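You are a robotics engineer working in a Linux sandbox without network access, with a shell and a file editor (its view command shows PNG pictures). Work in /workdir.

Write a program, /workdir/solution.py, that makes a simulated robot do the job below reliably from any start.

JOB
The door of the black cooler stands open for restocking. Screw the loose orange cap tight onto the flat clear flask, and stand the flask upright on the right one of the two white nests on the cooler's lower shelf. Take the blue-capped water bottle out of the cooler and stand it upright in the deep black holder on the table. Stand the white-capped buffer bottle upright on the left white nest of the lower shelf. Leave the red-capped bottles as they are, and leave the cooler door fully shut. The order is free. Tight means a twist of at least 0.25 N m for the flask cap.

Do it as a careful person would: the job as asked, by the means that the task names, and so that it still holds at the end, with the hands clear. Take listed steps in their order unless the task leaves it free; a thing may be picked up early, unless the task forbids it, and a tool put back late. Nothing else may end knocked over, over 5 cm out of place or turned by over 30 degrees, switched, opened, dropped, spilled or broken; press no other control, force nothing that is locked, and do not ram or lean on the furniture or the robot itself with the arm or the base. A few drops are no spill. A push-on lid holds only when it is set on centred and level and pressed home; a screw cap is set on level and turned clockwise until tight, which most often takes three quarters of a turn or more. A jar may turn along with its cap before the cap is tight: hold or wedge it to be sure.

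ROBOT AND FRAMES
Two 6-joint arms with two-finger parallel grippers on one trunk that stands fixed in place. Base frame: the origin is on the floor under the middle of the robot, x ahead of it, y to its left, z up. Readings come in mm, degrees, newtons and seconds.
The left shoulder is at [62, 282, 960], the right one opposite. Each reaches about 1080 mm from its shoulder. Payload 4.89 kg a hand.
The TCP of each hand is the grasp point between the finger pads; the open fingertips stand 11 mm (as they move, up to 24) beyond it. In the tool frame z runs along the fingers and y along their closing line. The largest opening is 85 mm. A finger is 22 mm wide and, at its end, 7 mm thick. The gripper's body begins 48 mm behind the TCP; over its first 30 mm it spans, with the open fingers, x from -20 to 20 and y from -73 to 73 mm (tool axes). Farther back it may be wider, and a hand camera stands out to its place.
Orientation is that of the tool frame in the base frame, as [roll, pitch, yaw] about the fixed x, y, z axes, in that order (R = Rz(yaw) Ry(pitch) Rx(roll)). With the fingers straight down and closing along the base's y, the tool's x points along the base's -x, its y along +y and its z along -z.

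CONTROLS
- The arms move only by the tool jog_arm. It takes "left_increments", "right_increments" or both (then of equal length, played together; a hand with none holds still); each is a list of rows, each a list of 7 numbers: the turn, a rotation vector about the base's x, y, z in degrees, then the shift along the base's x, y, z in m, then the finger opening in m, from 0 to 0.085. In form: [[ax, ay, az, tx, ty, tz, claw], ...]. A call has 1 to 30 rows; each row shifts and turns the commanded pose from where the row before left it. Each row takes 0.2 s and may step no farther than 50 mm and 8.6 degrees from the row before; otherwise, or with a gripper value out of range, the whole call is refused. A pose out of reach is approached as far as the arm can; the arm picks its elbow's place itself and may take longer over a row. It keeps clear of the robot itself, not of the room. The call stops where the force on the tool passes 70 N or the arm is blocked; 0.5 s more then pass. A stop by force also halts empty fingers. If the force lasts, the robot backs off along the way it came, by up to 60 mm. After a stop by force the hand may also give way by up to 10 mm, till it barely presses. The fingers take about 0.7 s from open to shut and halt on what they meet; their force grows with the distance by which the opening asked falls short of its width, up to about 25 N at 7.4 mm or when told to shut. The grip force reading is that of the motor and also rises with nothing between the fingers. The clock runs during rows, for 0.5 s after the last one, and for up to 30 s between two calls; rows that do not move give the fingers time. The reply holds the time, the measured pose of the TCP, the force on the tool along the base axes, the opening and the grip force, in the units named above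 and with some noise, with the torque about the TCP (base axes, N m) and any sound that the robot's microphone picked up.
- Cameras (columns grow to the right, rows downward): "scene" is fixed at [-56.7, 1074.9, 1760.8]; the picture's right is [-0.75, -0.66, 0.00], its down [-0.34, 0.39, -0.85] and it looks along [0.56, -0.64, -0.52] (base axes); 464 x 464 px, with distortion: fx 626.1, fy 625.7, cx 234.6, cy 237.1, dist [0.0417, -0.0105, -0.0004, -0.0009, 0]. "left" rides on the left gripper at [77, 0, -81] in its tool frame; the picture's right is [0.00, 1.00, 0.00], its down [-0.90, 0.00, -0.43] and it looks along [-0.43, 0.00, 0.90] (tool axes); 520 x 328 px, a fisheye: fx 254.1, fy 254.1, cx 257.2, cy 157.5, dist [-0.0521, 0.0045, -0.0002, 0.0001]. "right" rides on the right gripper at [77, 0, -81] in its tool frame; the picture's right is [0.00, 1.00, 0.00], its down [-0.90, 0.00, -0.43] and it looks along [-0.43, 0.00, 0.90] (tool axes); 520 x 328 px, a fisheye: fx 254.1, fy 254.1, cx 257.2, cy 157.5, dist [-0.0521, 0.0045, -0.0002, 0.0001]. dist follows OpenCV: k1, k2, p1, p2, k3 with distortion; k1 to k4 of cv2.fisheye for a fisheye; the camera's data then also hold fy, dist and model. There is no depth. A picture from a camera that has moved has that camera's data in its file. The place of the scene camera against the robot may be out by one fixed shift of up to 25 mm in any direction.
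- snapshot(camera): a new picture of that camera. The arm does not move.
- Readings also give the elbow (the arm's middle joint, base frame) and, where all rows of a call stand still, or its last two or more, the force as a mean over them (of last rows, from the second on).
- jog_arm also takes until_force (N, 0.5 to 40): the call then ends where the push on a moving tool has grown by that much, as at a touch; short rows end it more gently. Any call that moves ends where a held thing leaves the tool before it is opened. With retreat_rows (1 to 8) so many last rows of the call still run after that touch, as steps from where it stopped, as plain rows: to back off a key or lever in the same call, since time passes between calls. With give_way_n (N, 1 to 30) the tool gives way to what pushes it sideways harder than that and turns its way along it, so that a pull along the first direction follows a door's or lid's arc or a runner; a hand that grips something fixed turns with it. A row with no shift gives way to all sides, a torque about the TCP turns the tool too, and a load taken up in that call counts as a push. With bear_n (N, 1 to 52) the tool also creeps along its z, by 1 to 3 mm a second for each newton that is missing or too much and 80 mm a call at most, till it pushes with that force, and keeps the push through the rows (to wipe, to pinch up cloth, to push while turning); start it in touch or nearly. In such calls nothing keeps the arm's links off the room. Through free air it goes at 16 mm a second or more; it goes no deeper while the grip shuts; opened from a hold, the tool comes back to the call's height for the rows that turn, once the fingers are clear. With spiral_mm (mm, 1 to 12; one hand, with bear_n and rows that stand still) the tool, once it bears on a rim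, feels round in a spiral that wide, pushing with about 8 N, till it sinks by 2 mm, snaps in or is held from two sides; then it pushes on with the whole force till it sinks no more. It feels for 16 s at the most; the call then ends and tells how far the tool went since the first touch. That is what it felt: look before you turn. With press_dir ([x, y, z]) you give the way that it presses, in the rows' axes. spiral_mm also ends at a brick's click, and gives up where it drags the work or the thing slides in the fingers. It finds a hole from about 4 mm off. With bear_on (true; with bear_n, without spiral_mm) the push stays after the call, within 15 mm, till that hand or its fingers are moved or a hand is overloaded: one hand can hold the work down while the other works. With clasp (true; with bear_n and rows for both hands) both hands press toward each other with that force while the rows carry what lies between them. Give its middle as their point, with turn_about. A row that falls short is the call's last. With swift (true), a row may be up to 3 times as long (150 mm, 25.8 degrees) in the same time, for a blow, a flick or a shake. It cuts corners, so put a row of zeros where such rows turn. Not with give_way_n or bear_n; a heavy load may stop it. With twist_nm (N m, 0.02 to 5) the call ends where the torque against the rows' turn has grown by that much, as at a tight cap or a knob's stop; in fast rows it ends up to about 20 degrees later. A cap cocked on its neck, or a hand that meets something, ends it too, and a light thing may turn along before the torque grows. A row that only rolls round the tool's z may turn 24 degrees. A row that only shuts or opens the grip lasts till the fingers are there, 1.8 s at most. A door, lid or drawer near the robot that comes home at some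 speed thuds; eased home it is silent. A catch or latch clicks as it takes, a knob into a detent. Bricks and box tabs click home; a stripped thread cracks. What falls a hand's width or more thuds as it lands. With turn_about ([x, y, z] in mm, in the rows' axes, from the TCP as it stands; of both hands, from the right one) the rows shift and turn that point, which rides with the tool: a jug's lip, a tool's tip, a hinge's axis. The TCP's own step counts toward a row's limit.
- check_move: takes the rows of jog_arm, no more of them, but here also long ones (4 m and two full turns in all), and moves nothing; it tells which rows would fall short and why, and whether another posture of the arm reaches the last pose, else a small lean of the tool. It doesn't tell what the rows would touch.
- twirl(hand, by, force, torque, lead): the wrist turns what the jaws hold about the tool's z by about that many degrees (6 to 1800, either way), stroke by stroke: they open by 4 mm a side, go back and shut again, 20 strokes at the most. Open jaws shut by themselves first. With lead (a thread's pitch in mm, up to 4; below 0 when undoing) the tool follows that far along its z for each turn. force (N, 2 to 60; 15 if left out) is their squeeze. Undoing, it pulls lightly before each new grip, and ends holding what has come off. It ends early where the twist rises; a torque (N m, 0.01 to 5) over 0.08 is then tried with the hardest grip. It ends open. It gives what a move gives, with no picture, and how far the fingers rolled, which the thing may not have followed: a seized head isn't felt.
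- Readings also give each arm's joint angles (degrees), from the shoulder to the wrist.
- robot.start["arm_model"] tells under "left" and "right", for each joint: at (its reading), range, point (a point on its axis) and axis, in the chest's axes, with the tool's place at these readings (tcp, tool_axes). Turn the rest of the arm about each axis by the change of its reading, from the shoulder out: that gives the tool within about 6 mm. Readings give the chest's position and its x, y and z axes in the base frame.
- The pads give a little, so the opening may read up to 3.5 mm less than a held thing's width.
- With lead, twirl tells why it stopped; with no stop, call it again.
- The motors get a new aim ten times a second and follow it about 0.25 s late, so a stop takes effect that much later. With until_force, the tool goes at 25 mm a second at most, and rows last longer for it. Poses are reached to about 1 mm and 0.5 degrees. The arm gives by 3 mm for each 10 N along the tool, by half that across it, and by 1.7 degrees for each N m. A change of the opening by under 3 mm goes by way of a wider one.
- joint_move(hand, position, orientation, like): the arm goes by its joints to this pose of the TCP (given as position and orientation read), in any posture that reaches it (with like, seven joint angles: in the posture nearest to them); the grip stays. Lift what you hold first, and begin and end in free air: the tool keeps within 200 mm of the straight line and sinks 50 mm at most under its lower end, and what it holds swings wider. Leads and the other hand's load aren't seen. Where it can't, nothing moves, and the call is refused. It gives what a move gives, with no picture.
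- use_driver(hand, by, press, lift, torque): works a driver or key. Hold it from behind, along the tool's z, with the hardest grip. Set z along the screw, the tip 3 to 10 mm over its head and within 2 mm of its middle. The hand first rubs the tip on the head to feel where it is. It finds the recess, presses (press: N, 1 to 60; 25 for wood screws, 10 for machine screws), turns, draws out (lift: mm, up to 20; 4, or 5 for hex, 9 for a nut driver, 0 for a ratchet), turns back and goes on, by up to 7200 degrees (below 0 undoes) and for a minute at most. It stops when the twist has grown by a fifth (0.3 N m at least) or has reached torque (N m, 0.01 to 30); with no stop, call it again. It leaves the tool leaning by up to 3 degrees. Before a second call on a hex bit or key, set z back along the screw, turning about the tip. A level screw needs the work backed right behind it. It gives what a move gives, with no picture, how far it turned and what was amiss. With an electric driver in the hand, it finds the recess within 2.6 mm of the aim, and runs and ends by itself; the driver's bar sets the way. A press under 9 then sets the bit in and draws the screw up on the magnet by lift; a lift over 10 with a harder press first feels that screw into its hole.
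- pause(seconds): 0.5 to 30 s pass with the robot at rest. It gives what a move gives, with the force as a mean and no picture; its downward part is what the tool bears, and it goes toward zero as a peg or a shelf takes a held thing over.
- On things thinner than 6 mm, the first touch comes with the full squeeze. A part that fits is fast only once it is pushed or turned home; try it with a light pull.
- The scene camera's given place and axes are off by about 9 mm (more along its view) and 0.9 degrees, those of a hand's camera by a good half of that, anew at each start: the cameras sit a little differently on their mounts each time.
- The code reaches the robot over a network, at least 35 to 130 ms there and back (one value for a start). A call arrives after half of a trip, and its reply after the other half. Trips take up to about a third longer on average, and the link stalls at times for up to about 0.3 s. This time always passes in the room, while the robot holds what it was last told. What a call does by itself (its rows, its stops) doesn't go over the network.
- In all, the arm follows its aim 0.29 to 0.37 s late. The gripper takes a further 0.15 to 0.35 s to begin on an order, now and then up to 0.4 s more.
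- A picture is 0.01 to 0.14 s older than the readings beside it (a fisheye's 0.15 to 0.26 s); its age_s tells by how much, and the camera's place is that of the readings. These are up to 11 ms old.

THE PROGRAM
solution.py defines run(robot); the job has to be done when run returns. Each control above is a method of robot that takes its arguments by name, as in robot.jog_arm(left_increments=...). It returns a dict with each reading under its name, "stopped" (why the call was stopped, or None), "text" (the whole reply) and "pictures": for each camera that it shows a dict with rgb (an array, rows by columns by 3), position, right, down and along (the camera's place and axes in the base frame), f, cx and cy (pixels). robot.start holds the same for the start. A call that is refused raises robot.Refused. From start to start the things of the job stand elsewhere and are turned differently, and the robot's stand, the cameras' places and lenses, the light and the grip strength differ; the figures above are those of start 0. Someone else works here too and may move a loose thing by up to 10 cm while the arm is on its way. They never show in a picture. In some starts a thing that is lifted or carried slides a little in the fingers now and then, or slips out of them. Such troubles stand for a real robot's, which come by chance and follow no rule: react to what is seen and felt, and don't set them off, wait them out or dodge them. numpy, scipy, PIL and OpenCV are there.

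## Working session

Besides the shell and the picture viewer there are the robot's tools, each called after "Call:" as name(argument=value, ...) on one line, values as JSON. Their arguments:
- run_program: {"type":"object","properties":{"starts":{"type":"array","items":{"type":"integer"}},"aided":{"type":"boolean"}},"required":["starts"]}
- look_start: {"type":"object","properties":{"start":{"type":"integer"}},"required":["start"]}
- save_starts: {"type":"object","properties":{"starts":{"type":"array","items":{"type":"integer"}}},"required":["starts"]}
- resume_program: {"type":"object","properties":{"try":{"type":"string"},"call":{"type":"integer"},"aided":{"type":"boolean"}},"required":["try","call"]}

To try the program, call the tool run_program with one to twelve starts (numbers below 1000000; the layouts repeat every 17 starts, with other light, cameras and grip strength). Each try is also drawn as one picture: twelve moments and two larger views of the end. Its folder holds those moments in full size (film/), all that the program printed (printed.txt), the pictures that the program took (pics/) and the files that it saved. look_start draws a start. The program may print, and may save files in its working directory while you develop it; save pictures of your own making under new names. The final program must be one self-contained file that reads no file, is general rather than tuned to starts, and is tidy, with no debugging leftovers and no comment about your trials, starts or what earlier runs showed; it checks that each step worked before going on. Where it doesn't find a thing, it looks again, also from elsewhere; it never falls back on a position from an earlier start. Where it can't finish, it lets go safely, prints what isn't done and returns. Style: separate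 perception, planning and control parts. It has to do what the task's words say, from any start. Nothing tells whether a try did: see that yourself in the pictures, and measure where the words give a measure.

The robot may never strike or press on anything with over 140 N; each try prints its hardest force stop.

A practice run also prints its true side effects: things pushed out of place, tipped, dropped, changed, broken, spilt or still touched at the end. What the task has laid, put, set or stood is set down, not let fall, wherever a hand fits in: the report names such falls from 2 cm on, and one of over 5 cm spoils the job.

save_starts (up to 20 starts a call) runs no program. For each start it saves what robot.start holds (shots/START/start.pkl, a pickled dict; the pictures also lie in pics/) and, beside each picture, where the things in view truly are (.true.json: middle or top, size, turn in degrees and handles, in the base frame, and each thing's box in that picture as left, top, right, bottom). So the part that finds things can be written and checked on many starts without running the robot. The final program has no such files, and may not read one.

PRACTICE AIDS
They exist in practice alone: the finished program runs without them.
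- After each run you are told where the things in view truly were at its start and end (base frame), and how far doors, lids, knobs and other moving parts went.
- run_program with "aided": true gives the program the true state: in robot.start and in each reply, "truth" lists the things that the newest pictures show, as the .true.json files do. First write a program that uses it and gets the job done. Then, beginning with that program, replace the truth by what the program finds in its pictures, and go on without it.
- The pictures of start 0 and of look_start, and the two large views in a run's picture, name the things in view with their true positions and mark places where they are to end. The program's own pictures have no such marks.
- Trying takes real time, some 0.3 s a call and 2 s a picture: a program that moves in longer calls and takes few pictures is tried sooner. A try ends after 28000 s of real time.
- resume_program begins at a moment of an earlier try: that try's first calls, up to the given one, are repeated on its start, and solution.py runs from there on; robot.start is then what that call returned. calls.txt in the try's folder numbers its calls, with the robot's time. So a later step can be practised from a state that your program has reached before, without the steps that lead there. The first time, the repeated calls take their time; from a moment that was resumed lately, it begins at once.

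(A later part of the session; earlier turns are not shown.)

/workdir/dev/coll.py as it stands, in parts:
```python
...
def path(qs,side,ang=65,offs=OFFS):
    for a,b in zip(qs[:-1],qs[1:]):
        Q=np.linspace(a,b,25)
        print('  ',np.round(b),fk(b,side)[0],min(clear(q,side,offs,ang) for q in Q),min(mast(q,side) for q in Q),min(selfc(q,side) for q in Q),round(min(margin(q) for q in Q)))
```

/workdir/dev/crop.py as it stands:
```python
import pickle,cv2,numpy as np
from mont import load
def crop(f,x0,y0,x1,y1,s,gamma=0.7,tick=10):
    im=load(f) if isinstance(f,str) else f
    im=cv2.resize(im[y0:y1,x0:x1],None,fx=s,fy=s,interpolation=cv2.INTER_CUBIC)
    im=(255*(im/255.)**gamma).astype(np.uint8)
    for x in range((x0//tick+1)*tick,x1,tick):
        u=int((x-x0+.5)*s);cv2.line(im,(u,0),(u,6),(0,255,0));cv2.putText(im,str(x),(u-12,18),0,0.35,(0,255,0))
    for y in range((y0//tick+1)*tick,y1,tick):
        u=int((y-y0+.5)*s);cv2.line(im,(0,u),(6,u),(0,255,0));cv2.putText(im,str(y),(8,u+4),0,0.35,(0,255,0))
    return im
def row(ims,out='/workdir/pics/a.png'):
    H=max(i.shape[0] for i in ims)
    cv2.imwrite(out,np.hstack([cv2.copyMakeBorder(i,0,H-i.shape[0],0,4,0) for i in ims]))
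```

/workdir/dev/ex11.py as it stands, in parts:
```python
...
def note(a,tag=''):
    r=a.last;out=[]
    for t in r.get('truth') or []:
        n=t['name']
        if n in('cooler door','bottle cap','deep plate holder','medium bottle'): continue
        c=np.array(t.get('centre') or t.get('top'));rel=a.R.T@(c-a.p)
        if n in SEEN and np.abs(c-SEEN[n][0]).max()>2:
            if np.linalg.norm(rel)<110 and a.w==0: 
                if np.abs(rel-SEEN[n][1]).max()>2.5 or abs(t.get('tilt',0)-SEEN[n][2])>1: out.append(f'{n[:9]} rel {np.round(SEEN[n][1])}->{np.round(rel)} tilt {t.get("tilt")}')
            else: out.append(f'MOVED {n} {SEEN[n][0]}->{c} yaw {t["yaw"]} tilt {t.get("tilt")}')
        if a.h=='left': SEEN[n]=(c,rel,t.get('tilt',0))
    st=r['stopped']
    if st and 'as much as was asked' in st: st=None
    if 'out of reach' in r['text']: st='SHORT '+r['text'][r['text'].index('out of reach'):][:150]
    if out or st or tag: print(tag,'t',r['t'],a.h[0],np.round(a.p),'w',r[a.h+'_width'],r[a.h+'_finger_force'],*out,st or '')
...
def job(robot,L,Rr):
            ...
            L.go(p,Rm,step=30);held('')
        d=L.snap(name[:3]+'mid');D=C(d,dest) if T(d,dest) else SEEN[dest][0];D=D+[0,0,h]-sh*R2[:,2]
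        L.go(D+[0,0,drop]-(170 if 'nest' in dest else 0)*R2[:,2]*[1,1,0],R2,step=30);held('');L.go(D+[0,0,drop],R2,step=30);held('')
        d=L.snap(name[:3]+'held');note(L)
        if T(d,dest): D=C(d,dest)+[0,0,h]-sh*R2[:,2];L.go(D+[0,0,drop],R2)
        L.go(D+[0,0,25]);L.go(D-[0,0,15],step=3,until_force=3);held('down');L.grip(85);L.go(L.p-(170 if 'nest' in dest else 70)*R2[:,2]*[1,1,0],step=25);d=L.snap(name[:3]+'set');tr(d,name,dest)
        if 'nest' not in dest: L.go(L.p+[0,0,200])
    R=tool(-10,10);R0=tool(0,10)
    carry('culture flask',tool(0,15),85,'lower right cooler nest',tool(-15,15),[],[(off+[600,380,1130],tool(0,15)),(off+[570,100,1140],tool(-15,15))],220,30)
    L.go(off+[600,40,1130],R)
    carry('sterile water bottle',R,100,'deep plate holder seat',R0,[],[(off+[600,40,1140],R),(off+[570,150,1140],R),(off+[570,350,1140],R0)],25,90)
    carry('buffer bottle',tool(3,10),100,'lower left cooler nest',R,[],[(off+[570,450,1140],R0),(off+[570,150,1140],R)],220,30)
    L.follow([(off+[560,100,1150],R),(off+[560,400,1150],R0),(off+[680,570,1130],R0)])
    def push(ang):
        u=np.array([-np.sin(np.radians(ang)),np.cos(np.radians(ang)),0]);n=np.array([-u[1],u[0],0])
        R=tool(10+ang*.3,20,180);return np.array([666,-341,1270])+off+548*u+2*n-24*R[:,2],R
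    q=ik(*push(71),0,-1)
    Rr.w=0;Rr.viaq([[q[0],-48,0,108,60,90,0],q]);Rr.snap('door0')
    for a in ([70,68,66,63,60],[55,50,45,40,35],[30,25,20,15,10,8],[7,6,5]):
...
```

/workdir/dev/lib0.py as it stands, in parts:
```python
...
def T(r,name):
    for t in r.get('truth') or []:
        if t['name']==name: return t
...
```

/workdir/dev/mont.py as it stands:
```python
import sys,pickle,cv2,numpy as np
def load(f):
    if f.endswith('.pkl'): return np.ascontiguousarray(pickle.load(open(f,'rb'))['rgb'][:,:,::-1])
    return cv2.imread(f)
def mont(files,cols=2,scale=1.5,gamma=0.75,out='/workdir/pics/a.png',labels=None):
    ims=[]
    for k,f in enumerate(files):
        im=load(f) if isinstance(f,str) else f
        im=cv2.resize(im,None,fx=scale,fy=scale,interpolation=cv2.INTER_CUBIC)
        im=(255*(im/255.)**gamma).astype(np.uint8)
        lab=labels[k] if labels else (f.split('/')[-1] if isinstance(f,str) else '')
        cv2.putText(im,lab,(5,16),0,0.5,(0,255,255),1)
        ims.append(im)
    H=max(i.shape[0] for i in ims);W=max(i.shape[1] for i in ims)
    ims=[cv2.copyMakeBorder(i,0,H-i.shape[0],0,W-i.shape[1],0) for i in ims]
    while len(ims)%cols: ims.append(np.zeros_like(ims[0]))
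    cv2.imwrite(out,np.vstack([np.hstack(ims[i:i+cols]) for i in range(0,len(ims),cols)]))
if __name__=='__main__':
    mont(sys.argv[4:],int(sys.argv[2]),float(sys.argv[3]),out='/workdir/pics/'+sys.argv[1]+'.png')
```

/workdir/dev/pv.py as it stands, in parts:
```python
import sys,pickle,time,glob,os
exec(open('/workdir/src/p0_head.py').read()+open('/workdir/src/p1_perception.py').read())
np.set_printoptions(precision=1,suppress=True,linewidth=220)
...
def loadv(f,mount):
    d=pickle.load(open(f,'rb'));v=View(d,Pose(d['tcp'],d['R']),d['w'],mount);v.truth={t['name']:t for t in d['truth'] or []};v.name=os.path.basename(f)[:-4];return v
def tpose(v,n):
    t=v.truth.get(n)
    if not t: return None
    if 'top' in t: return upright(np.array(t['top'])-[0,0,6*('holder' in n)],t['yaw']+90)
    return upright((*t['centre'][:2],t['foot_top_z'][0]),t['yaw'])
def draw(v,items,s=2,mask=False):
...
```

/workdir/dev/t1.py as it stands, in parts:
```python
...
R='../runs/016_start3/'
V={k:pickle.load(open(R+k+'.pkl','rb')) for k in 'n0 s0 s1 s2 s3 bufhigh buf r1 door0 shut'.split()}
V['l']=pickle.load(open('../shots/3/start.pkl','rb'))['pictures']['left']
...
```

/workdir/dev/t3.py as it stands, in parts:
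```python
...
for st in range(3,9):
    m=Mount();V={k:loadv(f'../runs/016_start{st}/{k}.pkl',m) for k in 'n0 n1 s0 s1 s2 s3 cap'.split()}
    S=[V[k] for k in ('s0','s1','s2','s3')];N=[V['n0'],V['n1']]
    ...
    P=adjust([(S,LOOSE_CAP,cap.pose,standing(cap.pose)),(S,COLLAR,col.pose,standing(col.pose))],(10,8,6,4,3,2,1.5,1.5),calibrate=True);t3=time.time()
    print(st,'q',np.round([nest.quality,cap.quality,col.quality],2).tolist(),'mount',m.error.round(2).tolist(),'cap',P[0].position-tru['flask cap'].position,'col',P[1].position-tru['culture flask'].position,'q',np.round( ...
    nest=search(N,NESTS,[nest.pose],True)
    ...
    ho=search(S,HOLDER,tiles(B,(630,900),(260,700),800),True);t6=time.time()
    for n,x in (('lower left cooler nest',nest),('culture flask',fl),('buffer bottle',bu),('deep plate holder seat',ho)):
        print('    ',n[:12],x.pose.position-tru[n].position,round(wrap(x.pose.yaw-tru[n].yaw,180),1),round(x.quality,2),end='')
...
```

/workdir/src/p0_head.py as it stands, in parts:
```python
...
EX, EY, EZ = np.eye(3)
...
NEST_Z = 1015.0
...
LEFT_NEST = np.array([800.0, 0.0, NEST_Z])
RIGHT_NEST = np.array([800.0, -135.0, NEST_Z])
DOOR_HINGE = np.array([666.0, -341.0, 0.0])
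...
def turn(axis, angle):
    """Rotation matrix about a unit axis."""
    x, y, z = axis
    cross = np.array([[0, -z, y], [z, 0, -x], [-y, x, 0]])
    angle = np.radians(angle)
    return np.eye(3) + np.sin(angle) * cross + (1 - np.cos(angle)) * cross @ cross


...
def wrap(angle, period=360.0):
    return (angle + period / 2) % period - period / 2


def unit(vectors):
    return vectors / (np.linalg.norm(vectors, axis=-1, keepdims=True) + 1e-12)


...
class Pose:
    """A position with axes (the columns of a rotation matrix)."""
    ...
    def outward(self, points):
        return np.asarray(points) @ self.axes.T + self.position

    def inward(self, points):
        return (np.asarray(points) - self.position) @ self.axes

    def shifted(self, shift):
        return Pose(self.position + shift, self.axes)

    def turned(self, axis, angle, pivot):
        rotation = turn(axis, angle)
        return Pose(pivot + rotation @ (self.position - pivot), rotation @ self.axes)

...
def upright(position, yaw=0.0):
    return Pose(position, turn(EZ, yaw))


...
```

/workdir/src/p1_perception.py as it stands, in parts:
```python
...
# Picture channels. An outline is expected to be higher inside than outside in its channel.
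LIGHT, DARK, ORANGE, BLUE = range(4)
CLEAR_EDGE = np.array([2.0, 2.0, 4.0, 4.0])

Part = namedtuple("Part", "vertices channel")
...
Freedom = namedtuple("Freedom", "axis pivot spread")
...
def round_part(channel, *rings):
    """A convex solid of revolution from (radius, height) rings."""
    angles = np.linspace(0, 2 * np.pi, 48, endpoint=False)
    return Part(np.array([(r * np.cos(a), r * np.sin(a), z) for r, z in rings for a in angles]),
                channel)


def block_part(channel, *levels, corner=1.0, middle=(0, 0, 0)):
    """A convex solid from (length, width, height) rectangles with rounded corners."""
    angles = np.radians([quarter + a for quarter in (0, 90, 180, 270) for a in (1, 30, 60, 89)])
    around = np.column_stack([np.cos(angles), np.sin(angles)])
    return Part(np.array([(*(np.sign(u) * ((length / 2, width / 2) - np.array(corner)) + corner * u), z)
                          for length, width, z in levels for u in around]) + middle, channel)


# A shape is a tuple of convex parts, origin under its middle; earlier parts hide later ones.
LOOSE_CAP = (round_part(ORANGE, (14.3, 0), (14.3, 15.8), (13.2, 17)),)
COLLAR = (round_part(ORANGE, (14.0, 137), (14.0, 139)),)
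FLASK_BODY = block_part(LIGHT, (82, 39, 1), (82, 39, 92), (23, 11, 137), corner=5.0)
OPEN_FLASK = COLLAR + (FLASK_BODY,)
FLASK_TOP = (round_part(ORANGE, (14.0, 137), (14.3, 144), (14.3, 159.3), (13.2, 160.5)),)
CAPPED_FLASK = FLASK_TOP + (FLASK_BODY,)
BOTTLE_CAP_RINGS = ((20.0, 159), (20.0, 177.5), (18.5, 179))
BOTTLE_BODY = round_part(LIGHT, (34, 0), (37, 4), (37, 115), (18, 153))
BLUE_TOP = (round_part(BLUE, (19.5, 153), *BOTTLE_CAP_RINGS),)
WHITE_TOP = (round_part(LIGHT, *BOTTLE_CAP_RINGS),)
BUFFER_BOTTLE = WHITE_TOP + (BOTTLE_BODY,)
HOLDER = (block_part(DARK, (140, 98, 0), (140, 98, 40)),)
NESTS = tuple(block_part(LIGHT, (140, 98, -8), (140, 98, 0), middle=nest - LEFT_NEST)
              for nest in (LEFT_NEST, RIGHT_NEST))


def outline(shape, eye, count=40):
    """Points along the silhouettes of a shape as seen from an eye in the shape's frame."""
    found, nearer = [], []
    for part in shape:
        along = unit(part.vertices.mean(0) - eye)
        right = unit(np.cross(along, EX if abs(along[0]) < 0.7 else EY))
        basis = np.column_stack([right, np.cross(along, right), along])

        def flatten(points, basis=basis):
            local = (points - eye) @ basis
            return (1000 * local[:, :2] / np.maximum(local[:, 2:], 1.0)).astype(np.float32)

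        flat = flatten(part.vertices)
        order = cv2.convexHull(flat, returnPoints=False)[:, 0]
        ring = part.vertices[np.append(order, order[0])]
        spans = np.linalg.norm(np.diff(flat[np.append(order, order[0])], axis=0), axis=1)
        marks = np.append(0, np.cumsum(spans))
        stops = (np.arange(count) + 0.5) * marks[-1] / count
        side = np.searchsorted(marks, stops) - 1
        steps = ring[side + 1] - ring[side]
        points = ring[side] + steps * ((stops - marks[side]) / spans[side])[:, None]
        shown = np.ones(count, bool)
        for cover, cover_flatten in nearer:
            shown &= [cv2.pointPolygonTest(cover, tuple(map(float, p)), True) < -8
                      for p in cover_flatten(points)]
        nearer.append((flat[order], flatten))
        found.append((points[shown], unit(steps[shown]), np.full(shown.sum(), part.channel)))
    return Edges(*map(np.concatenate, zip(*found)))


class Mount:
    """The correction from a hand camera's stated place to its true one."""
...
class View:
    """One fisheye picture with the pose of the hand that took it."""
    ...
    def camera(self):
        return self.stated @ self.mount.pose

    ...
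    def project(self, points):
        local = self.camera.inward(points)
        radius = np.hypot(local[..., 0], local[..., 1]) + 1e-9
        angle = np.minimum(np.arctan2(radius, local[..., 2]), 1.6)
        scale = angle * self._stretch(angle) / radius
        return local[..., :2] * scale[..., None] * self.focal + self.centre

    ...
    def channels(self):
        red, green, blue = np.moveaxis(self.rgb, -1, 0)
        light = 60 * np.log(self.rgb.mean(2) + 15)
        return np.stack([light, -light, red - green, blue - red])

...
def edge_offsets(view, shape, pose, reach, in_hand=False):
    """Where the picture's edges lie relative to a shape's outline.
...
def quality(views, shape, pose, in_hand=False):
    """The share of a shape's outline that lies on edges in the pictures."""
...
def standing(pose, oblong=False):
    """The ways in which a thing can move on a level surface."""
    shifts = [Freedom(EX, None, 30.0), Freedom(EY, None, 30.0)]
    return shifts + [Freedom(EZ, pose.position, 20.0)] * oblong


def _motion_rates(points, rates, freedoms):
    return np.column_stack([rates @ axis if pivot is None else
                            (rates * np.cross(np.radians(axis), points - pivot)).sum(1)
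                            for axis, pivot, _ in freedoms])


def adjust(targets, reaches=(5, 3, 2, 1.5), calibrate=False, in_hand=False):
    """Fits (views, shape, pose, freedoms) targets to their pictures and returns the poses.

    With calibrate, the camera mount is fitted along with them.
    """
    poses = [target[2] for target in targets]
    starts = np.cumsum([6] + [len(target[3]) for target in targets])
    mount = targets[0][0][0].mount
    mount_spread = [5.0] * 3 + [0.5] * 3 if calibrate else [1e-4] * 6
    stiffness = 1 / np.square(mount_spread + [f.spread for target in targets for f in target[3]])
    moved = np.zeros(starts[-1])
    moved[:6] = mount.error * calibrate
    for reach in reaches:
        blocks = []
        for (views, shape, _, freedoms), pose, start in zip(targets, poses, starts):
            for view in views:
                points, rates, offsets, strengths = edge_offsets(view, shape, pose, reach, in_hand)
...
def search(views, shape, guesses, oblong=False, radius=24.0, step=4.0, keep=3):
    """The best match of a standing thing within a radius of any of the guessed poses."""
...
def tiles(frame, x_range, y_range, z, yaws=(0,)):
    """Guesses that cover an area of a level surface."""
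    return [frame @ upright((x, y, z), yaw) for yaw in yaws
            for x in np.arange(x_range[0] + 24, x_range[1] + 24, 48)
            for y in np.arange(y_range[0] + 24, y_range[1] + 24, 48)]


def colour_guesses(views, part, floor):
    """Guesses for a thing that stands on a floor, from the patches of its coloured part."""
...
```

View /workdir/pics/a.png

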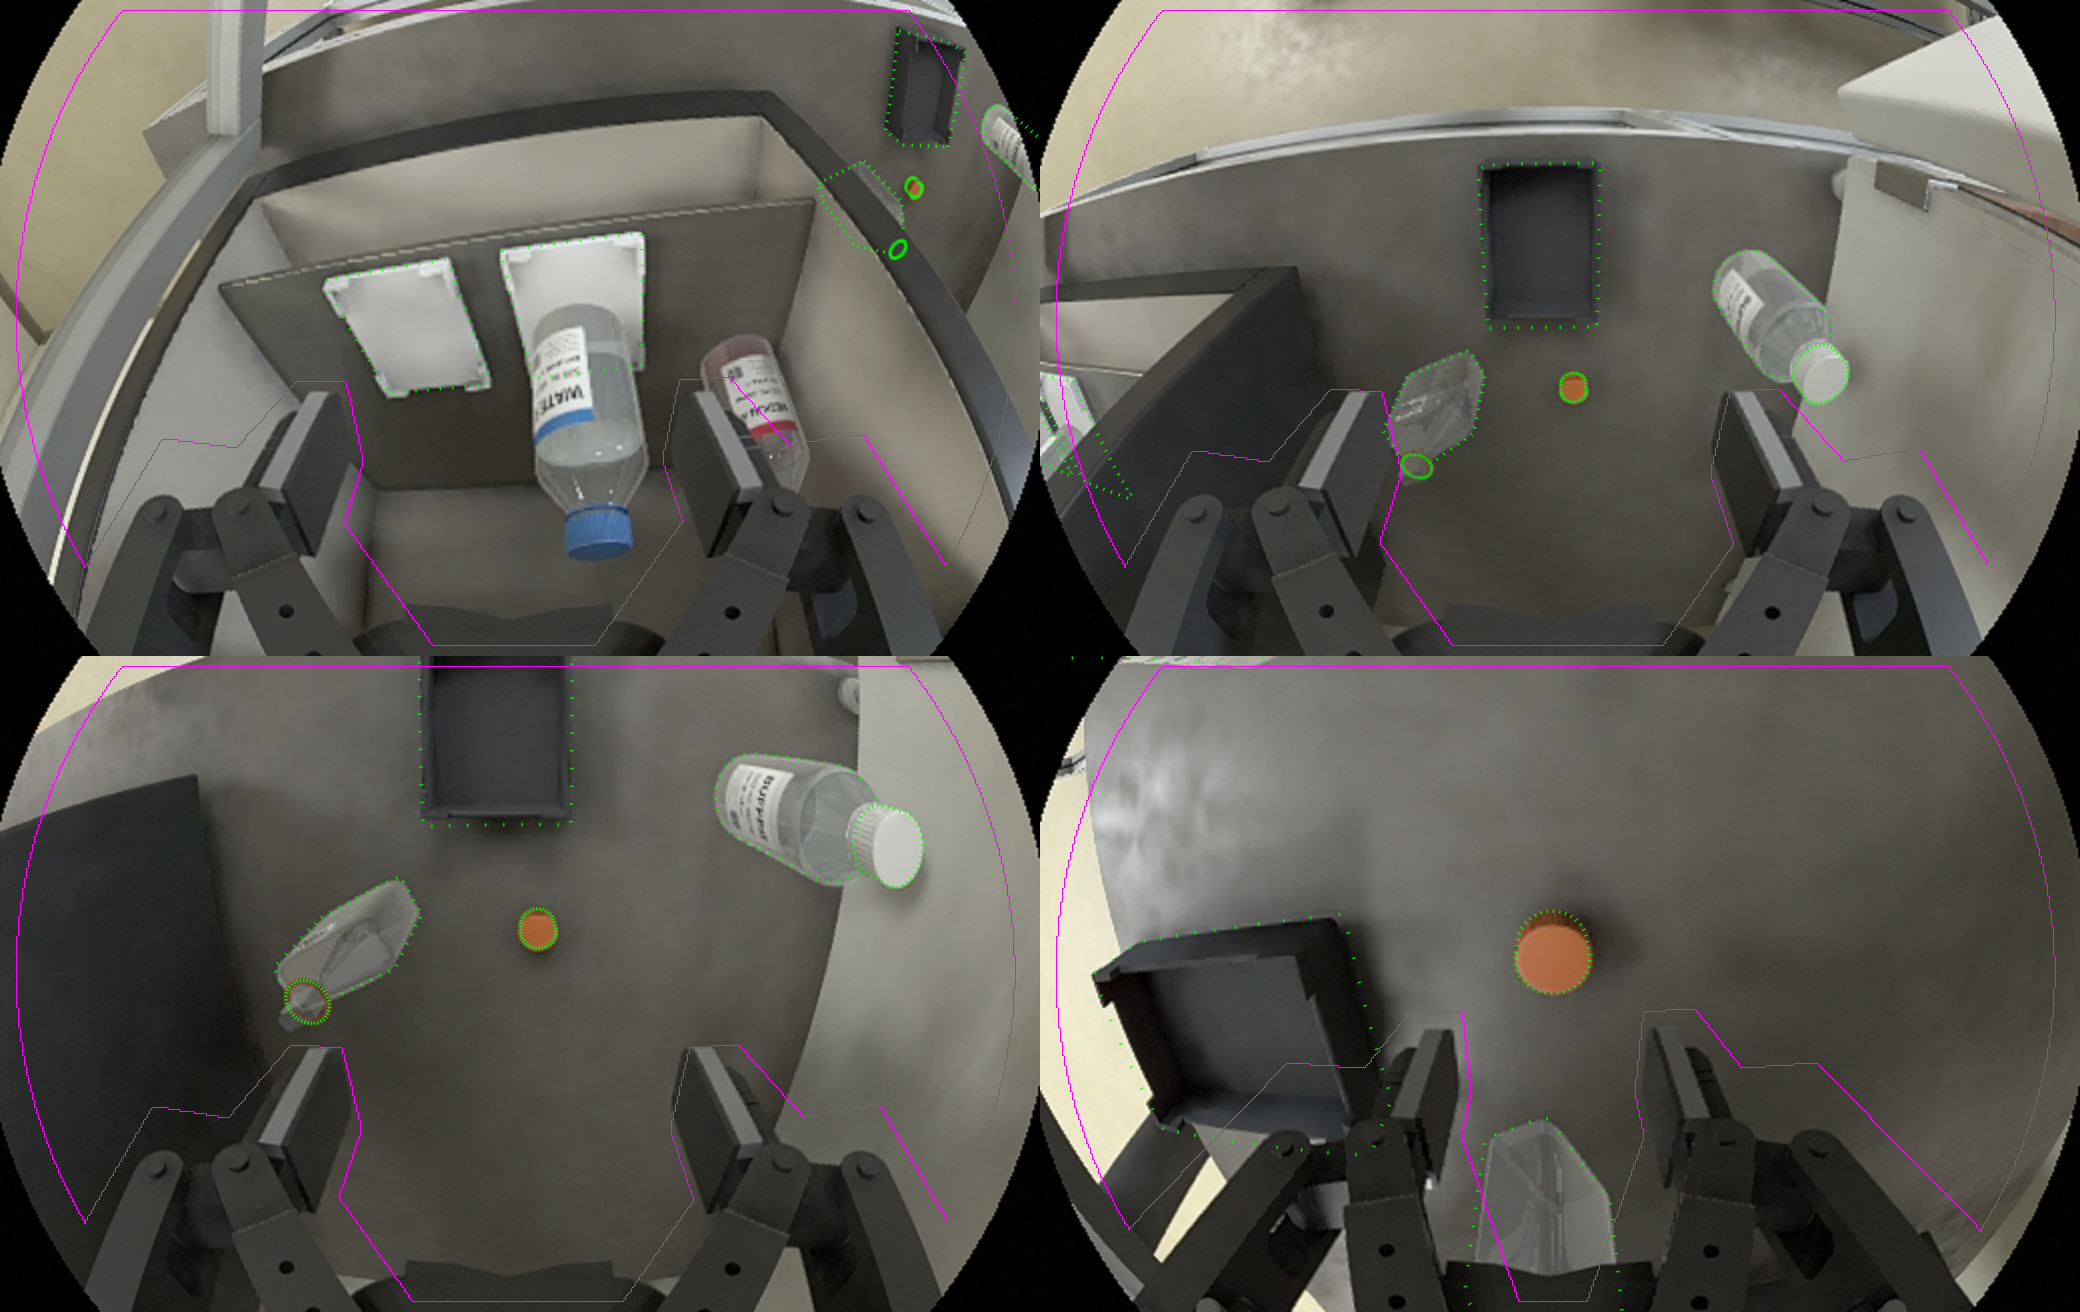

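```bash
cd /workdir/dev; cat > t4.py <<'E'
from pv import *
from crop import crop
ims=[]
for st,k in ((3,'s1'),(3,'cap'),(4,'s0'),(7,'s2'),(8,'s3'),(6,'steset')):
    v=loadv(f'../runs/016_start{st}/{k}.pkl',Mount());p=tpose(v,'deep plate holder seat') or tpose(loadv(f'../runs/016_start{st}/s0.pkl',Mount()),'deep plate holder seat')
    uv=v.project(p.outward(HOLDER[0].vertices));a=np.maximum(uv.min(0)-10,0).astype(int);b=np.minimum(uv.max(0)+10,[520,328]).astype(int)
    im=v.rgb[a[1]:b[1],a[0]:b[0],::-1];s=480/max(im.shape[:2]);im=cv2.resize(np.ascontiguousarray(im),None,fx=s,fy=s,interpolation=cv2.INTER_CUBIC);ims.append(np.clip(im*2,0,255).astype(np.uint8))
mont(ims,3,1,.8)
E
python3 t4.py
```

```text
(no output)
```

View /workdir/pics/a.png

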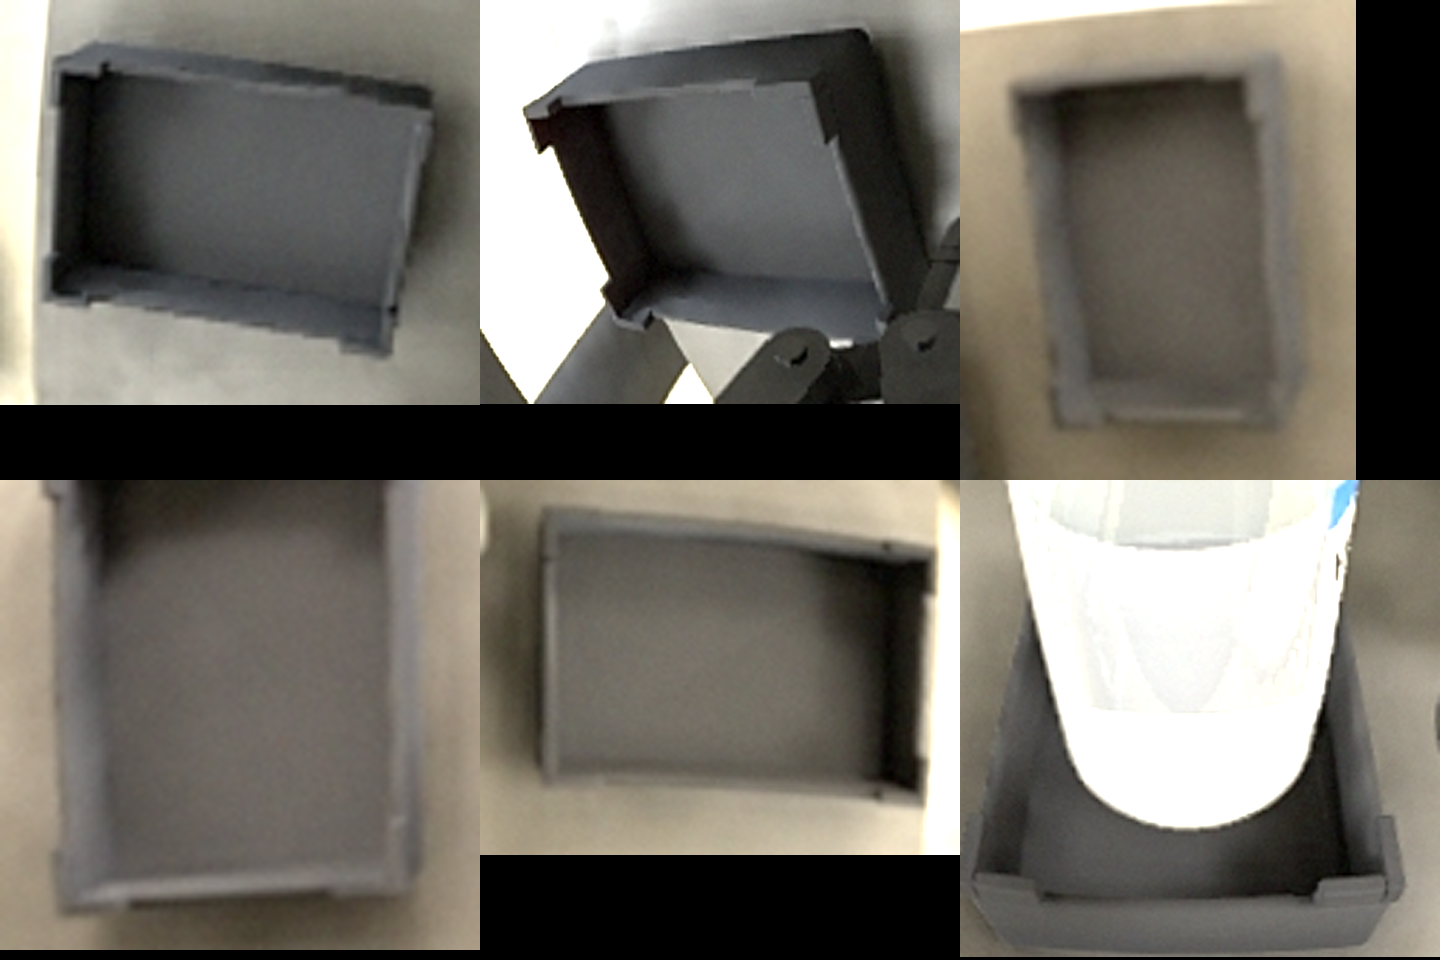

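```bash
cd /workdir/dev; cat > t4.py <<'E'
from pv import *
ims=[]
for st,k in ((3,'s0'),(4,'s0'),(5,'s1'),(6,'s3'),(7,'s0'),(8,'s3')):
    v=loadv(f'../runs/016_start{st}/{k}.pkl',Mount());p=tpose(v,'deep plate holder seat')
    c=v.project(p.position).astype(int);a=np.maximum(c-75,0);im=v.rgb[a[1]:a[1]+150,a[0]:a[0]+150]
    L=60*np.log(im.mean(2)+15);C=60*np.log((im[...,2]+15)/(im[...,0]+15))
    for X in (-L,4*C,-.4*L+3*C):
        X=cv2.GaussianBlur(X,(0,0),.7);X=np.clip((X-np.median(X))*3+110,0,255).astype(np.uint8);ims.append(cv2.cvtColor(X,cv2.COLOR_GRAY2BGR))
mont(ims,6,1.8,1)
E
python3 t4.py
```

```text
(no output)
```

View /workdir/pics/a.png

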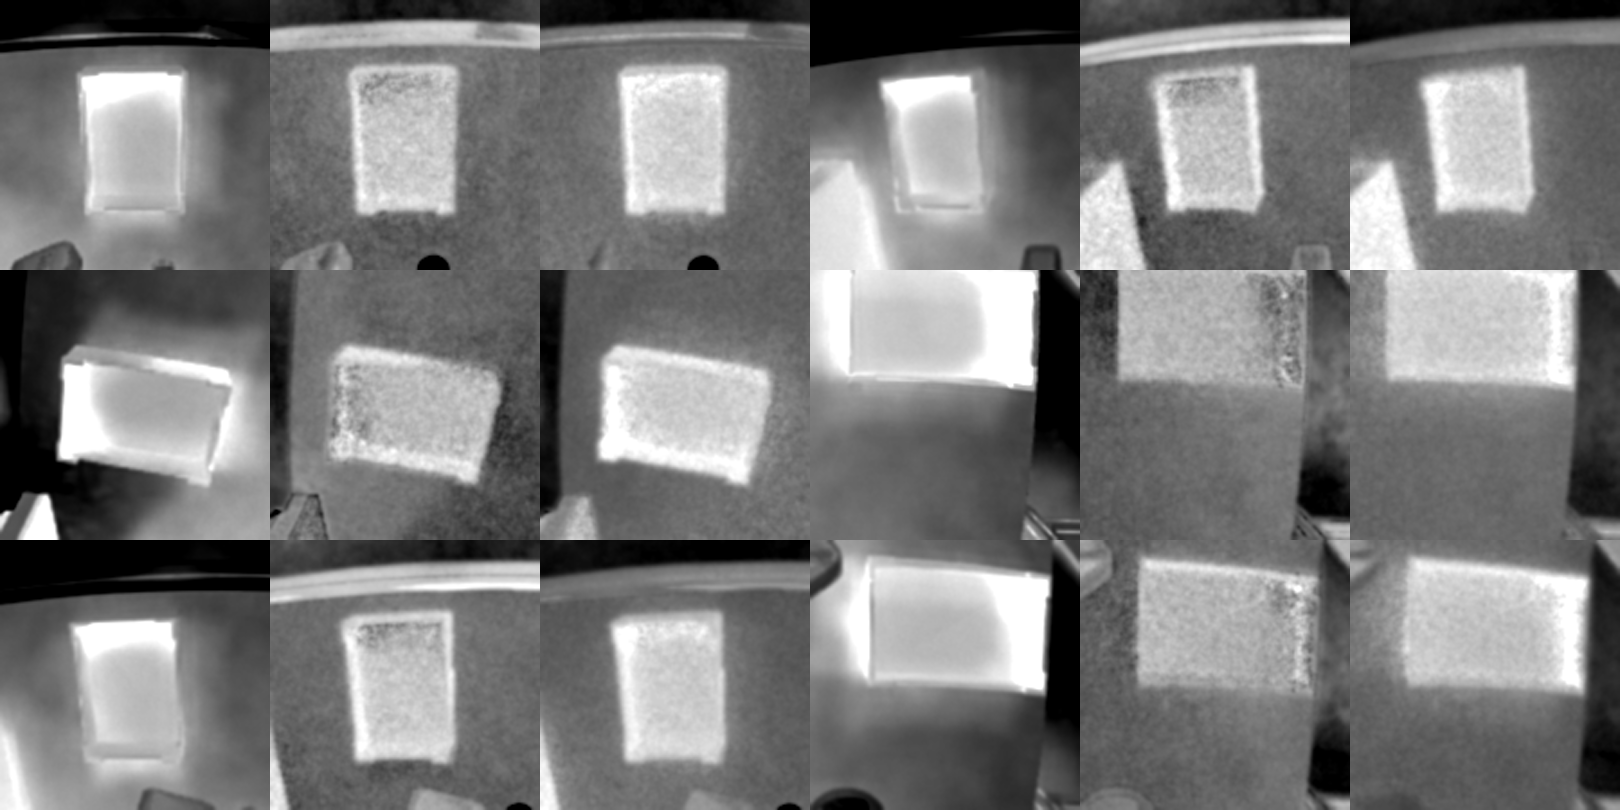

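```bash
cd /workdir/src; python3 - <<'E'
s=open('p1_perception.py').read()
s=s.replace("LIGHT, DARK, ORANGE, BLUE = range(4)\nCLEAR_EDGE = np.array([2.0, 2.0, 4.0, 4.0])","LIGHT, SLATE, ORANGE, BLUE = range(4)\nCLEAR_EDGE = np.array([2.0, 4.0, 4.0, 4.0])")
s=s.replace("block_part(DARK","block_part(SLATE")
s=s.replace("        return np.stack([light, -light, red - green, blue - red])","        slate = cv2.GaussianBlur(180 * np.log((blue + 15) / (red + 15)) - 0.4 * light, (0, 0), 0.8)\n        return np.stack([light, slate, red - green, blue - red])")
open('p1_perception.py','w').write(s)
E
cd ../dev; cat > dims.py <<'E'
from pv import *
D={'cap':(ORANGE,[[14.3,0],[14.3,15.8],[13.2,17]]),'col':(ORANGE,[[14,137],[14,139]]),'top':(ORANGE,[[14.0,137],[14.3,144],[14.3,159.3],[13.2,160.5]]),
 'fb':(LIGHT,[[82,39,1],[82,39,92],[23,11,137]]),'blue':(BLUE,[[19.5,153],[20,159],[20,177.5],[18.5,179]]),'white':(LIGHT,[[20,159],[20,177.5],[18.5,179]]),
 'bb':(LIGHT,[[34,0],[37,4],[37,115],[18,153]]),'hold':(SLATE,[[140,98,0],[140,98,38]]),'nest':(LIGHT,[[140,98,-8],[140,98,0]])}
D={k:(c,np.array(x,float)) for k,(c,x) in D.items()};D0={k:x.copy() for k,(c,x) in D.items()}
CORN=float(sys.argv[1]) if len(sys.argv)>1 else 5
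def part(k):
    c,x=D[k];return round_part(c,*x) if x.shape[1]==2 else block_part(c,*x,corner=CORN if k=='fb' else 1.)
OBS=[('flask cap',['cap'],'s0 s1 s2 s3 cap'),('culture flask',['col','fb'],'s0 s1 s2 s3'),('culture flask',['top','fb'],'fset culhigh cul'),('culture flask',['top'],'culopen'),('culture flask',['top'],'culset ste'),
 ('sterile water bottle',['blue'],'n0 n1 ste steopen'),('sterile water bottle',['blue'],'steset bufhigh'),('buffer bottle',['white','bb'],'s0 s1 s2 s3'),('buffer bottle',['white','bb'],'bufhigh buf'),('deep plate holder seat',['hold'],'s0 s1 s2 s3'),
 ('lower left cooler nest',['nest'],'n0 n1 culset ste'),('lower right cooler nest',['nest'],'n0 n1 culset ste')]
M={st:Mount() for st in range(3,9)};items=[];idx={};n=0
for k in D: idx[k]=n;n+=D[k][1].size
for st in M: idx[st]=n;n+=6
for st in M:
    V={}
    for name,parts,vs in OBS:
        L=[]
        for k in vs.split():
            f=f'../runs/016_start{st}/{k}.pkl'
            if not os.path.exists(f) or (st in(3,5,7) and k in('buf','bufhigh')): continue
            if k not in V: V[k]=loadv(f,M[st])
            if name in V[k].truth: L.append(V[k])
        if L: items.append([st,parts,L,tpose(L[0],name),n,np.zeros(3)]);n+=3
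for reach in (8,6,4,3,2,2,2,2):
    H=np.zeros((n,n));g=np.zeros(n);stat={}
    for st,parts,L,pose,i0,e in items:
        p=pose.shifted([e[0],e[1],0]).turned(EZ,e[2],pose.position)
        for v in L:
            sh=tuple(part(k) for k in parts);P,rates,off,s=edge_offsets(v,sh,p,reach);s=np.nan_to_num(s)
            n0=len(outline(sh[:1],p.inward(v.camera.position)).points);J=np.zeros((len(P),n));loc=p.inward(P);rl=rates@p.axes
            for j,k in enumerate(parts):
                sl=slice(0,n0) if j==0 else slice(n0,None);x=D[k][1];q=loc[sl];r=rl[sl]
                for a in range(len(x)):
                    w=np.interp(q[:,2],x[:,-1],np.eye(len(x))[a]);b=idx[k]+a*x.shape[1]
                    if x.shape[1]==2: J[sl,b]=w*(r[:,:2]*unit(q[:,:2])).sum(1)
                    else:
                        J[sl,b]=w*r[:,0]*np.clip(q[:,0]/(x[a,0]-2*CORN),-.5,.5);J[sl,b+1]=w*r[:,1]*np.clip(q[:,1]/max(x[a,1]-2*CORN,1),-.5,.5)
                    J[sl,b+x.shape[1]-1]=w*r[:,2]
                stat.setdefault(k,[]).append((off[sl],s[sl]))
            c=v.camera;J[:,idx[st]:idx[st]+6]=-_motion_rates(P,rates,[Freedom(a,pv,0) for pv in(None,c.position) for a in c.axes.T]) if 0 else -globals()['_motion_rates'](P,rates,[Freedom(a,pv,0) for pv in(None,c.position) for a in c.axes.T]) if '_motion_rates' in globals() else 0
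            J[:,i0:i0+3]=_motion_rates(P,rates,standing(p,True))
            w=s/(1+(off/(reach/2))**2)**2;H+=J.T@(J*w[:,None]);g+=J.T@(w*off)
    x0=np.zeros(n);sg=np.ones(n)
    for k in D: x0[idx[k]:idx[k]+D0[k].size]=(D[k][1]-D0[k]).ravel();sg[idx[k]:idx[k]+D0[k].size]=3 if k in('fb','bb','hold','nest') else .7
    for st in M: x0[idx[st]:idx[st]+6]=M[st].error;sg[idx[st]:idx[st]+6]=[5]*3+[.5]*3
    for it in items: x0[it[4]:it[4]+3]=it[5];sg[it[4]:it[4]+3]=.1
    d=np.linalg.solve(H+np.diag(sg**-2.),g-x0/sg**2)
    for k in D:
        if reach<=4: D[k][1][...]+=d[idx[k]:idx[k]+D0[k].size].reshape(D0[k].shape)
    for st in M: M[st].error+=d[idx[st]:idx[st]+6]
    for it in items: it[5]+=d[it[4]:it[4]+3]
for k in D:
    o,s=map(np.concatenate,zip(*stat[k]));print(k,D[k][1].round(1).tolist(),'med|off|',np.median(np.abs(o[s>.5])).round(2),'good',((np.abs(o)<1)*s).sum().round()/(s>0).sum())
for st in M: print(st,M[st].error.round(2).tolist())
pickle.dump({st:M[st].error for st in M},open('mounts.pkl','wb'))
E
sed -i 's/^from pv import \*/from pv import *\nfrom pv import _motion_rates/' dims.py; time python3 dims.py 5; python3 dims.py 9 | grep ^fb
```

```text
cap [[14.1, -0.0], [14.5, 15.3], [13.2, 17.0]] med|off| 0.26 good 0.9150943396226415
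col [[14.7, 136.6], [14.6, 138.9]] med|off| 0.3 good 0.8696145124716553
top [[14.0, 136.2], [14.7, 144.3], [14.4, 157.7], [13.4, 158.7]] med|off| 0.35 good 0.8767123287671232
fb [[80.2, 37.1, -1.1], [80.6, 38.8, 92.6], [23.3, 6.7, 134.1]] med|off| 0.38 good 0.8729666924864447
blue [[19.8, 153.3], [20.2, 159.2], [20.2, 177.1], [19.2, 178.5]] med|off| 0.35 good 0.8763082778306375
white [[20.4, 159.2], [20.2, 178.0], [19.0, 179.1]] med|off| 0.37 good 0.8213836477987422
bb [[34.0, -0.0], [37.0, 3.8], [37.1, 120.6], [17.8, 153.0]] med|off| 0.3 good 0.8776266996291718
hold [[139.8, 97.4, 0.8], [140.7, 95.7, 32.2]] med|off| 0.46 good 0.7045735475896168
nest [[141.0, 97.6, -5.8], [139.7, 99.4, -1.0]] med|off| 0.31 good 0.8249279538904899
3 [0.39, 2.47, -7.2, -0.15, 0.21, 0.08]
4 [3.19, 2.12, -3.2, -0.14, 0.16, -0.09]
5 [-3.19, 1.37, -4.53, -0.03, -0.26, -0.4]
6 [1.23, 0.93, 11.06, -0.49, 1.24, 0.54]
7 [0.97, -5.96, 1.59, -0.17, 0.2, -0.14]
8 [-4.12, 5.16, 3.93, 0.15, 0.05, -0.24]
fb [[81.9, 38.4, 0.4], [82.3, 39.5, 91.3], [22.7, 4.9, 133.5]] med|off| 0.33 good 0.9148936170212766
real	0m21.771s
user	0m29.159s
sys	0m9.148s
```

```bash
cd /workdir/src; python3 - <<'E'
s=open('p1_perception.py').read()
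a=s.index('def block_part');b=s.index('def outline')
s=s[:a]+'''def block_part(channel, *levels, corner=1.0, middle=(0, 0, 0)):
    """A convex solid from (length, width, height) rectangles with rounded corners."""
    angles = np.radians([quarter + a for quarter in (0, 90, 180, 270) for a in (1, 30, 60, 89)])
    around = np.column_stack([np.cos(angles), np.sin(angles)])
    rings = []
    for length, width, z in levels:
        radius = min(corner, width / 2)
        ring = np.sign(around) * (length / 2 - radius, width / 2 - radius) + radius * around
        rings.append(np.column_stack([ring, np.full(len(ring), z)]))
    return Part(np.vstack(rings) + middle, channel)


# A shape is a tuple of convex parts, origin under its middle; earlier parts hide later ones.
LOOSE_CAP = (round_part(ORANGE, (14.2, 0), (14.5, 15.3), (13.2, 17)),)
COLLAR = (round_part(ORANGE, (14.6, 136.6), (14.6, 138.9)),)
FLASK_BODY = block_part(LIGHT, (82, 38.5, 0.5), (82, 39.3, 91.5), (23, 10, 133), corner=9.0)
OPEN_FLASK = COLLAR + (FLASK_BODY,)
FLASK_TOP = (round_part(ORANGE, (14.2, 136.4), (14.6, 144), (14.4, 157.9), (13.3, 159.2)),)
CAPPED_FLASK = FLASK_TOP + (FLASK_BODY,)
BOTTLE_CAP_RINGS = ((20.2, 159.2), (20.2, 177.5), (19.1, 178.8))
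BOTTLE_BODY = round_part(LIGHT, (34, 0), (37, 4), (37, 120.5), (18, 153))
BLUE_TOP = (round_part(BLUE, (19.8, 153.3), *BOTTLE_CAP_RINGS),)
WHITE_TOP = (round_part(LIGHT, *BOTTLE_CAP_RINGS),)
BUFFER_BOTTLE = WHITE_TOP + (BOTTLE_BODY,)
HOLDER = (block_part(SLATE, (140, 97, 0.5), (140, 96.5, 32)),)
NESTS = tuple(block_part(LIGHT, (140.5, 98, -6), (140, 99, -1), middle=nest - LEFT_NEST)
              for nest in (LEFT_NEST, RIGHT_NEST))


'''+s[b:]
s=s.replace("[5.0] * 3 + [0.5] * 3","[6.0] * 3 + [0.7] * 3")
open('p1_perception.py','w').write(s)
E
cd ../dev; cat > t3.py <<'E'
from pv import *
MM=pickle.load(open('mounts.pkl','rb'))
for st in range(3,9):
    m=Mount();V={k:loadv(f'../runs/016_start{st}/{k}.pkl',m) for k in 'n0 n1 s0 s1 s2 s3 cap above'.split()}
    S=[V[k] for k in ('s0','s1','s2','s3')];N=[V['n0'],V['n1']]
    tru={}
    for v in V.values():
        for n in v.truth:
            if n!='cooler door' and (n not in tru): tru[n]=tpose(v,n)
    nest=search(N[:1],NESTS,tiles(Pose((0,0,0)),(700,900),(-100,120),NEST_Z),True)
    B=nest.pose@Pose(-LEFT_NEST)
    cap=search(S,LOOSE_CAP,colour_guesses(S,LOOSE_CAP[0],800),radius=12);col=search(S,COLLAR,colour_guesses(S,COLLAR[0],800),radius=12)
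    P=adjust([(S,LOOSE_CAP,cap.pose,standing(cap.pose)),(S,COLLAR,col.pose,standing(col.pose))],(10,8,6,4,3,2,1.5,1.5),calibrate=True)
    def rep(tag,P):
        a=V['above'];c,=adjust([([a],COLLAR,P[1],standing(P[1]))]);h=a.hand@Pose((0,0,26),turn(EX,180))
        h,=adjust([([a],LOOSE_CAP,h,[Freedom(a.hand.axes[:,0],None,10),Freedom(a.hand.axes[:,1],None,10),Freedom(a.hand.axes[:,2],None,10)])],(8,5,3,2,1.5),in_hand=True)
        print(st,tag,'mount',(m.error-MM[st]).round(1).tolist(),'cap',(P[0].position-tru['flask cap'].position)[:2],'col',(P[1].position-tru['culture flask'].position)[:2],'above',(c.position-tru['culture flask'].position)[:2],'inhand',a.hand.inward(h.position),a.hand.inward(np.array(a.truth['flask cap']['centre'])-[0,0,8.5]),round(quality([a],LOOSE_CAP,h,True),2))
    rep('two',P)
    nest=search(N,NESTS,[nest.pose],True)
    fl=search(S,OPEN_FLASK,[upright(P[1].position,y) for y in range(0,180,6)],True,radius=0)
    bu=search(S,BUFFER_BOTTLE,tiles(B,(600,1000),(260,720),800))
    ho=search(S,HOLDER,tiles(B,(630,900),(260,700),800),True)
    P=adjust([(S,LOOSE_CAP,P[0],standing(P[0])),(S,OPEN_FLASK,fl.pose,standing(fl.pose,1)),(S,BUFFER_BOTTLE,bu.pose,standing(bu.pose)),(S,HOLDER,ho.pose,standing(ho.pose,1)),(N,NESTS,nest.pose,standing(nest.pose,1))],(3,2,1.5,1.5),calibrate=True)
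    rep('all',P)
    for n,x,q in (('lower left cooler nest',P[4],nest),('culture flask',P[1],fl),('buffer bottle',P[2],bu),('deep plate holder seat',P[3],ho)):
        print('    ',n[:12],(x.position-tru[n].position)[:2],round(wrap(x.yaw-tru[n].yaw,180),1),round(q.quality,2),end='')
    print()
E
python3 t3.py
```

```text
3 two mount [0.6, 0.1, -0.8, 0.0, -0.1, 0.1] cap [-0.7  0.1] col [-0.5 -0.2] above [-1.1 -0.6] inhand [-0.3  0.2 25.7] [-0.   0.3 26.8] 0.53
3 all mount [0.5, -0.2, -0.0, -0.0, -0.1, 0.1] cap [-0.8  0.1] col [-0.6  0.1] above [-1.  -0.5] inhand [-0.5  0.1 26.5] [-0.   0.3 26.8] 0.53
     lower left c [-0.7 -0.2] -0.0 0.79     culture flas [-0.6  0.1] -0.3 0.92     buffer bottl [-0.6  0.8] 1.1 0.81     deep plate h [0.5 0.5] -0.1 0.69
4 two mount [0.1, -0.5, 0.7, -0.0, 0.0, -0.1] cap [0.1 0.5] col [-0.1  0.7] above [-0.1  0.3] inhand [ 2.1  0.3 26.2] [ 0.9 -0.2 25.9] 0.63
4 all mount [0.1, -0.5, 0.4, -0.1, 0.0, -0.2] cap [0.1 0.7] col [0.1 0.8] above [-0.1  0.3] inhand [ 2.2  0.4 25.9] [ 0.9 -0.2 25.9] 0.63
     lower left c [-0.4  1.2] 0.1 0.76     culture flas [0.1 0.8] -0.2 0.93     buffer bottl [0.1 0.4] -1.5 0.87     deep plate h [0.4 1.3] 0.1 0.7
5 two mount [0.6, -0.3, -0.1, -0.0, -0.1, 0.2] cap [ 0.2 -1.1] col [ 0.  -1.3] above [ 0.9 -0.9] inhand [ 0.4 -0.7 26.2] [ 0.3 -0.3 26.8] 0.8
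5 all mount [0.9, -0.5, 0.3, -0.1, -0.2, 0.1] cap [ 0.1 -1.1] col [ 0.  -1.1] above [ 0.9 -0.7] inhand [ 0.4 -0.5 26.6] [ 0.3 -0.3 26.8] 0.8
     lower left c [ 0.8 -0.9] -0.1 0.78     culture flas [ 0.  -1.1] -0.4 0.94     buffer bottl [ 0.7 -0.6] 47.4 0.83     deep plate h [ 0.7 -0.1] -0.3 0.73
6 two mount [4.8, 0.3, 0.1, 0.0, -0.8, -0.1] cap [-0.1 -1.5] col [-0.  -1.6] above [-0.1 -1.2] inhand [ 1.  -0.4 25.6] [ 0.8 -0.3 26.5] 0.7
6 all mount [4.7, 0.6, 0.6, 0.1, -0.8, -0.1] cap [-0.3 -1.5] col [-0.1 -1.4] above [-0.  -1.4] inhand [ 0.5 -0.5 26. ] [ 0.8 -0.3 26.5] 0.7
     lower left c [ 0.2 -1.9] 0.0 0.71     culture flas [-0.1 -1.4] -0.6 0.93     buffer bottl [-0.  -0.8] 40.4 0.8     deep plate h [ 0.2 -0.6] -0.1 0.7
7 two mount [0.3, 0.5, -0.4, 0.1, -0.1, 0.2] cap [-0.8 -0.6] col [-1.1 -0.4] above [-0.4 -0.1] inhand [ 0.6 -0.1 25.2] [-1.   0.1 25.6] 0.66
7 all mount [0.1, 0.3, 0.4, 0.1, -0.0, 0.2] cap [-0.9 -0.5] col [-1.2 -0.2] above [-0.5 -0.2] inhand [ 0.3 -0.2 26. ] [-1.   0.1 25.6] 0.66
     lower left c [-0.4 -0.4] -0.2 0.77     culture flas [-1.2 -0.2] -0.8 0.94     buffer bottl [-0.1 -0.1] -79.2 0.81     deep plate h [-0.5  0.9] -0.4 0.72
8 two mount [0.8, -0.2, -0.1, -0.0, -0.2, 0.3] cap [-0.2 -0.5] col [-0.9 -0.4] above [ 0.1 -0.7] inhand [ 1.2 -0.3 24.9] [ 0.7  0.7 26.1] 0.73
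8 all mount [0.5, -0.4, 0.8, -0.0, -0.1, 0.1] cap [-0.4 -0.4] col [-0.8  0. ] above [-0.  -0.6] inhand [ 1.  -0.5 25.8] [ 0.7  0.7 26.1] 0.74
     lower left c [-0.6 -0.5] -0.1 0.77     culture flas [-0.8  0. ] -0.6 0.93     buffer bottl [-0.1 -0.3] -17.3 0.86     deep plate h [0. 1.] -0.4 0.73
```

```bash
cd /workdir/dev; cat > t5.py <<'E'
from pv import *
MM=pickle.load(open('mounts.pkl','rb'))
ims=[]
for st in (3,4,7):
    m=Mount();m.error=MM[st];V=[loadv(f'../runs/016_start{st}/{k}.pkl',m) for k in ('n0','n1')]
    d=pickle.load(open(f'../shots/{st}/start.pkl','rb'))
    V.append(View(d['pictures']['right'],Pose(d['right_position'],Rotation.from_euler('xyz',d['right_orientation'],degrees=True).as_matrix()),85,Mount()))
    B=tpose(V[0],'lower left cooler nest')@Pose(-LEFT_NEST)
    RAIL=(block_part(SLATE,(575,34,838),(575,34,890),middle=(287,-15,0)),)
    for v in V:
        ims.append(draw(v,[(RAIL,B@upright(DOOR_HINGE,90+65))],s=1.25))
mont(ims,3,1,1)
E
python3 t5.py
```

```text
(no output)
```

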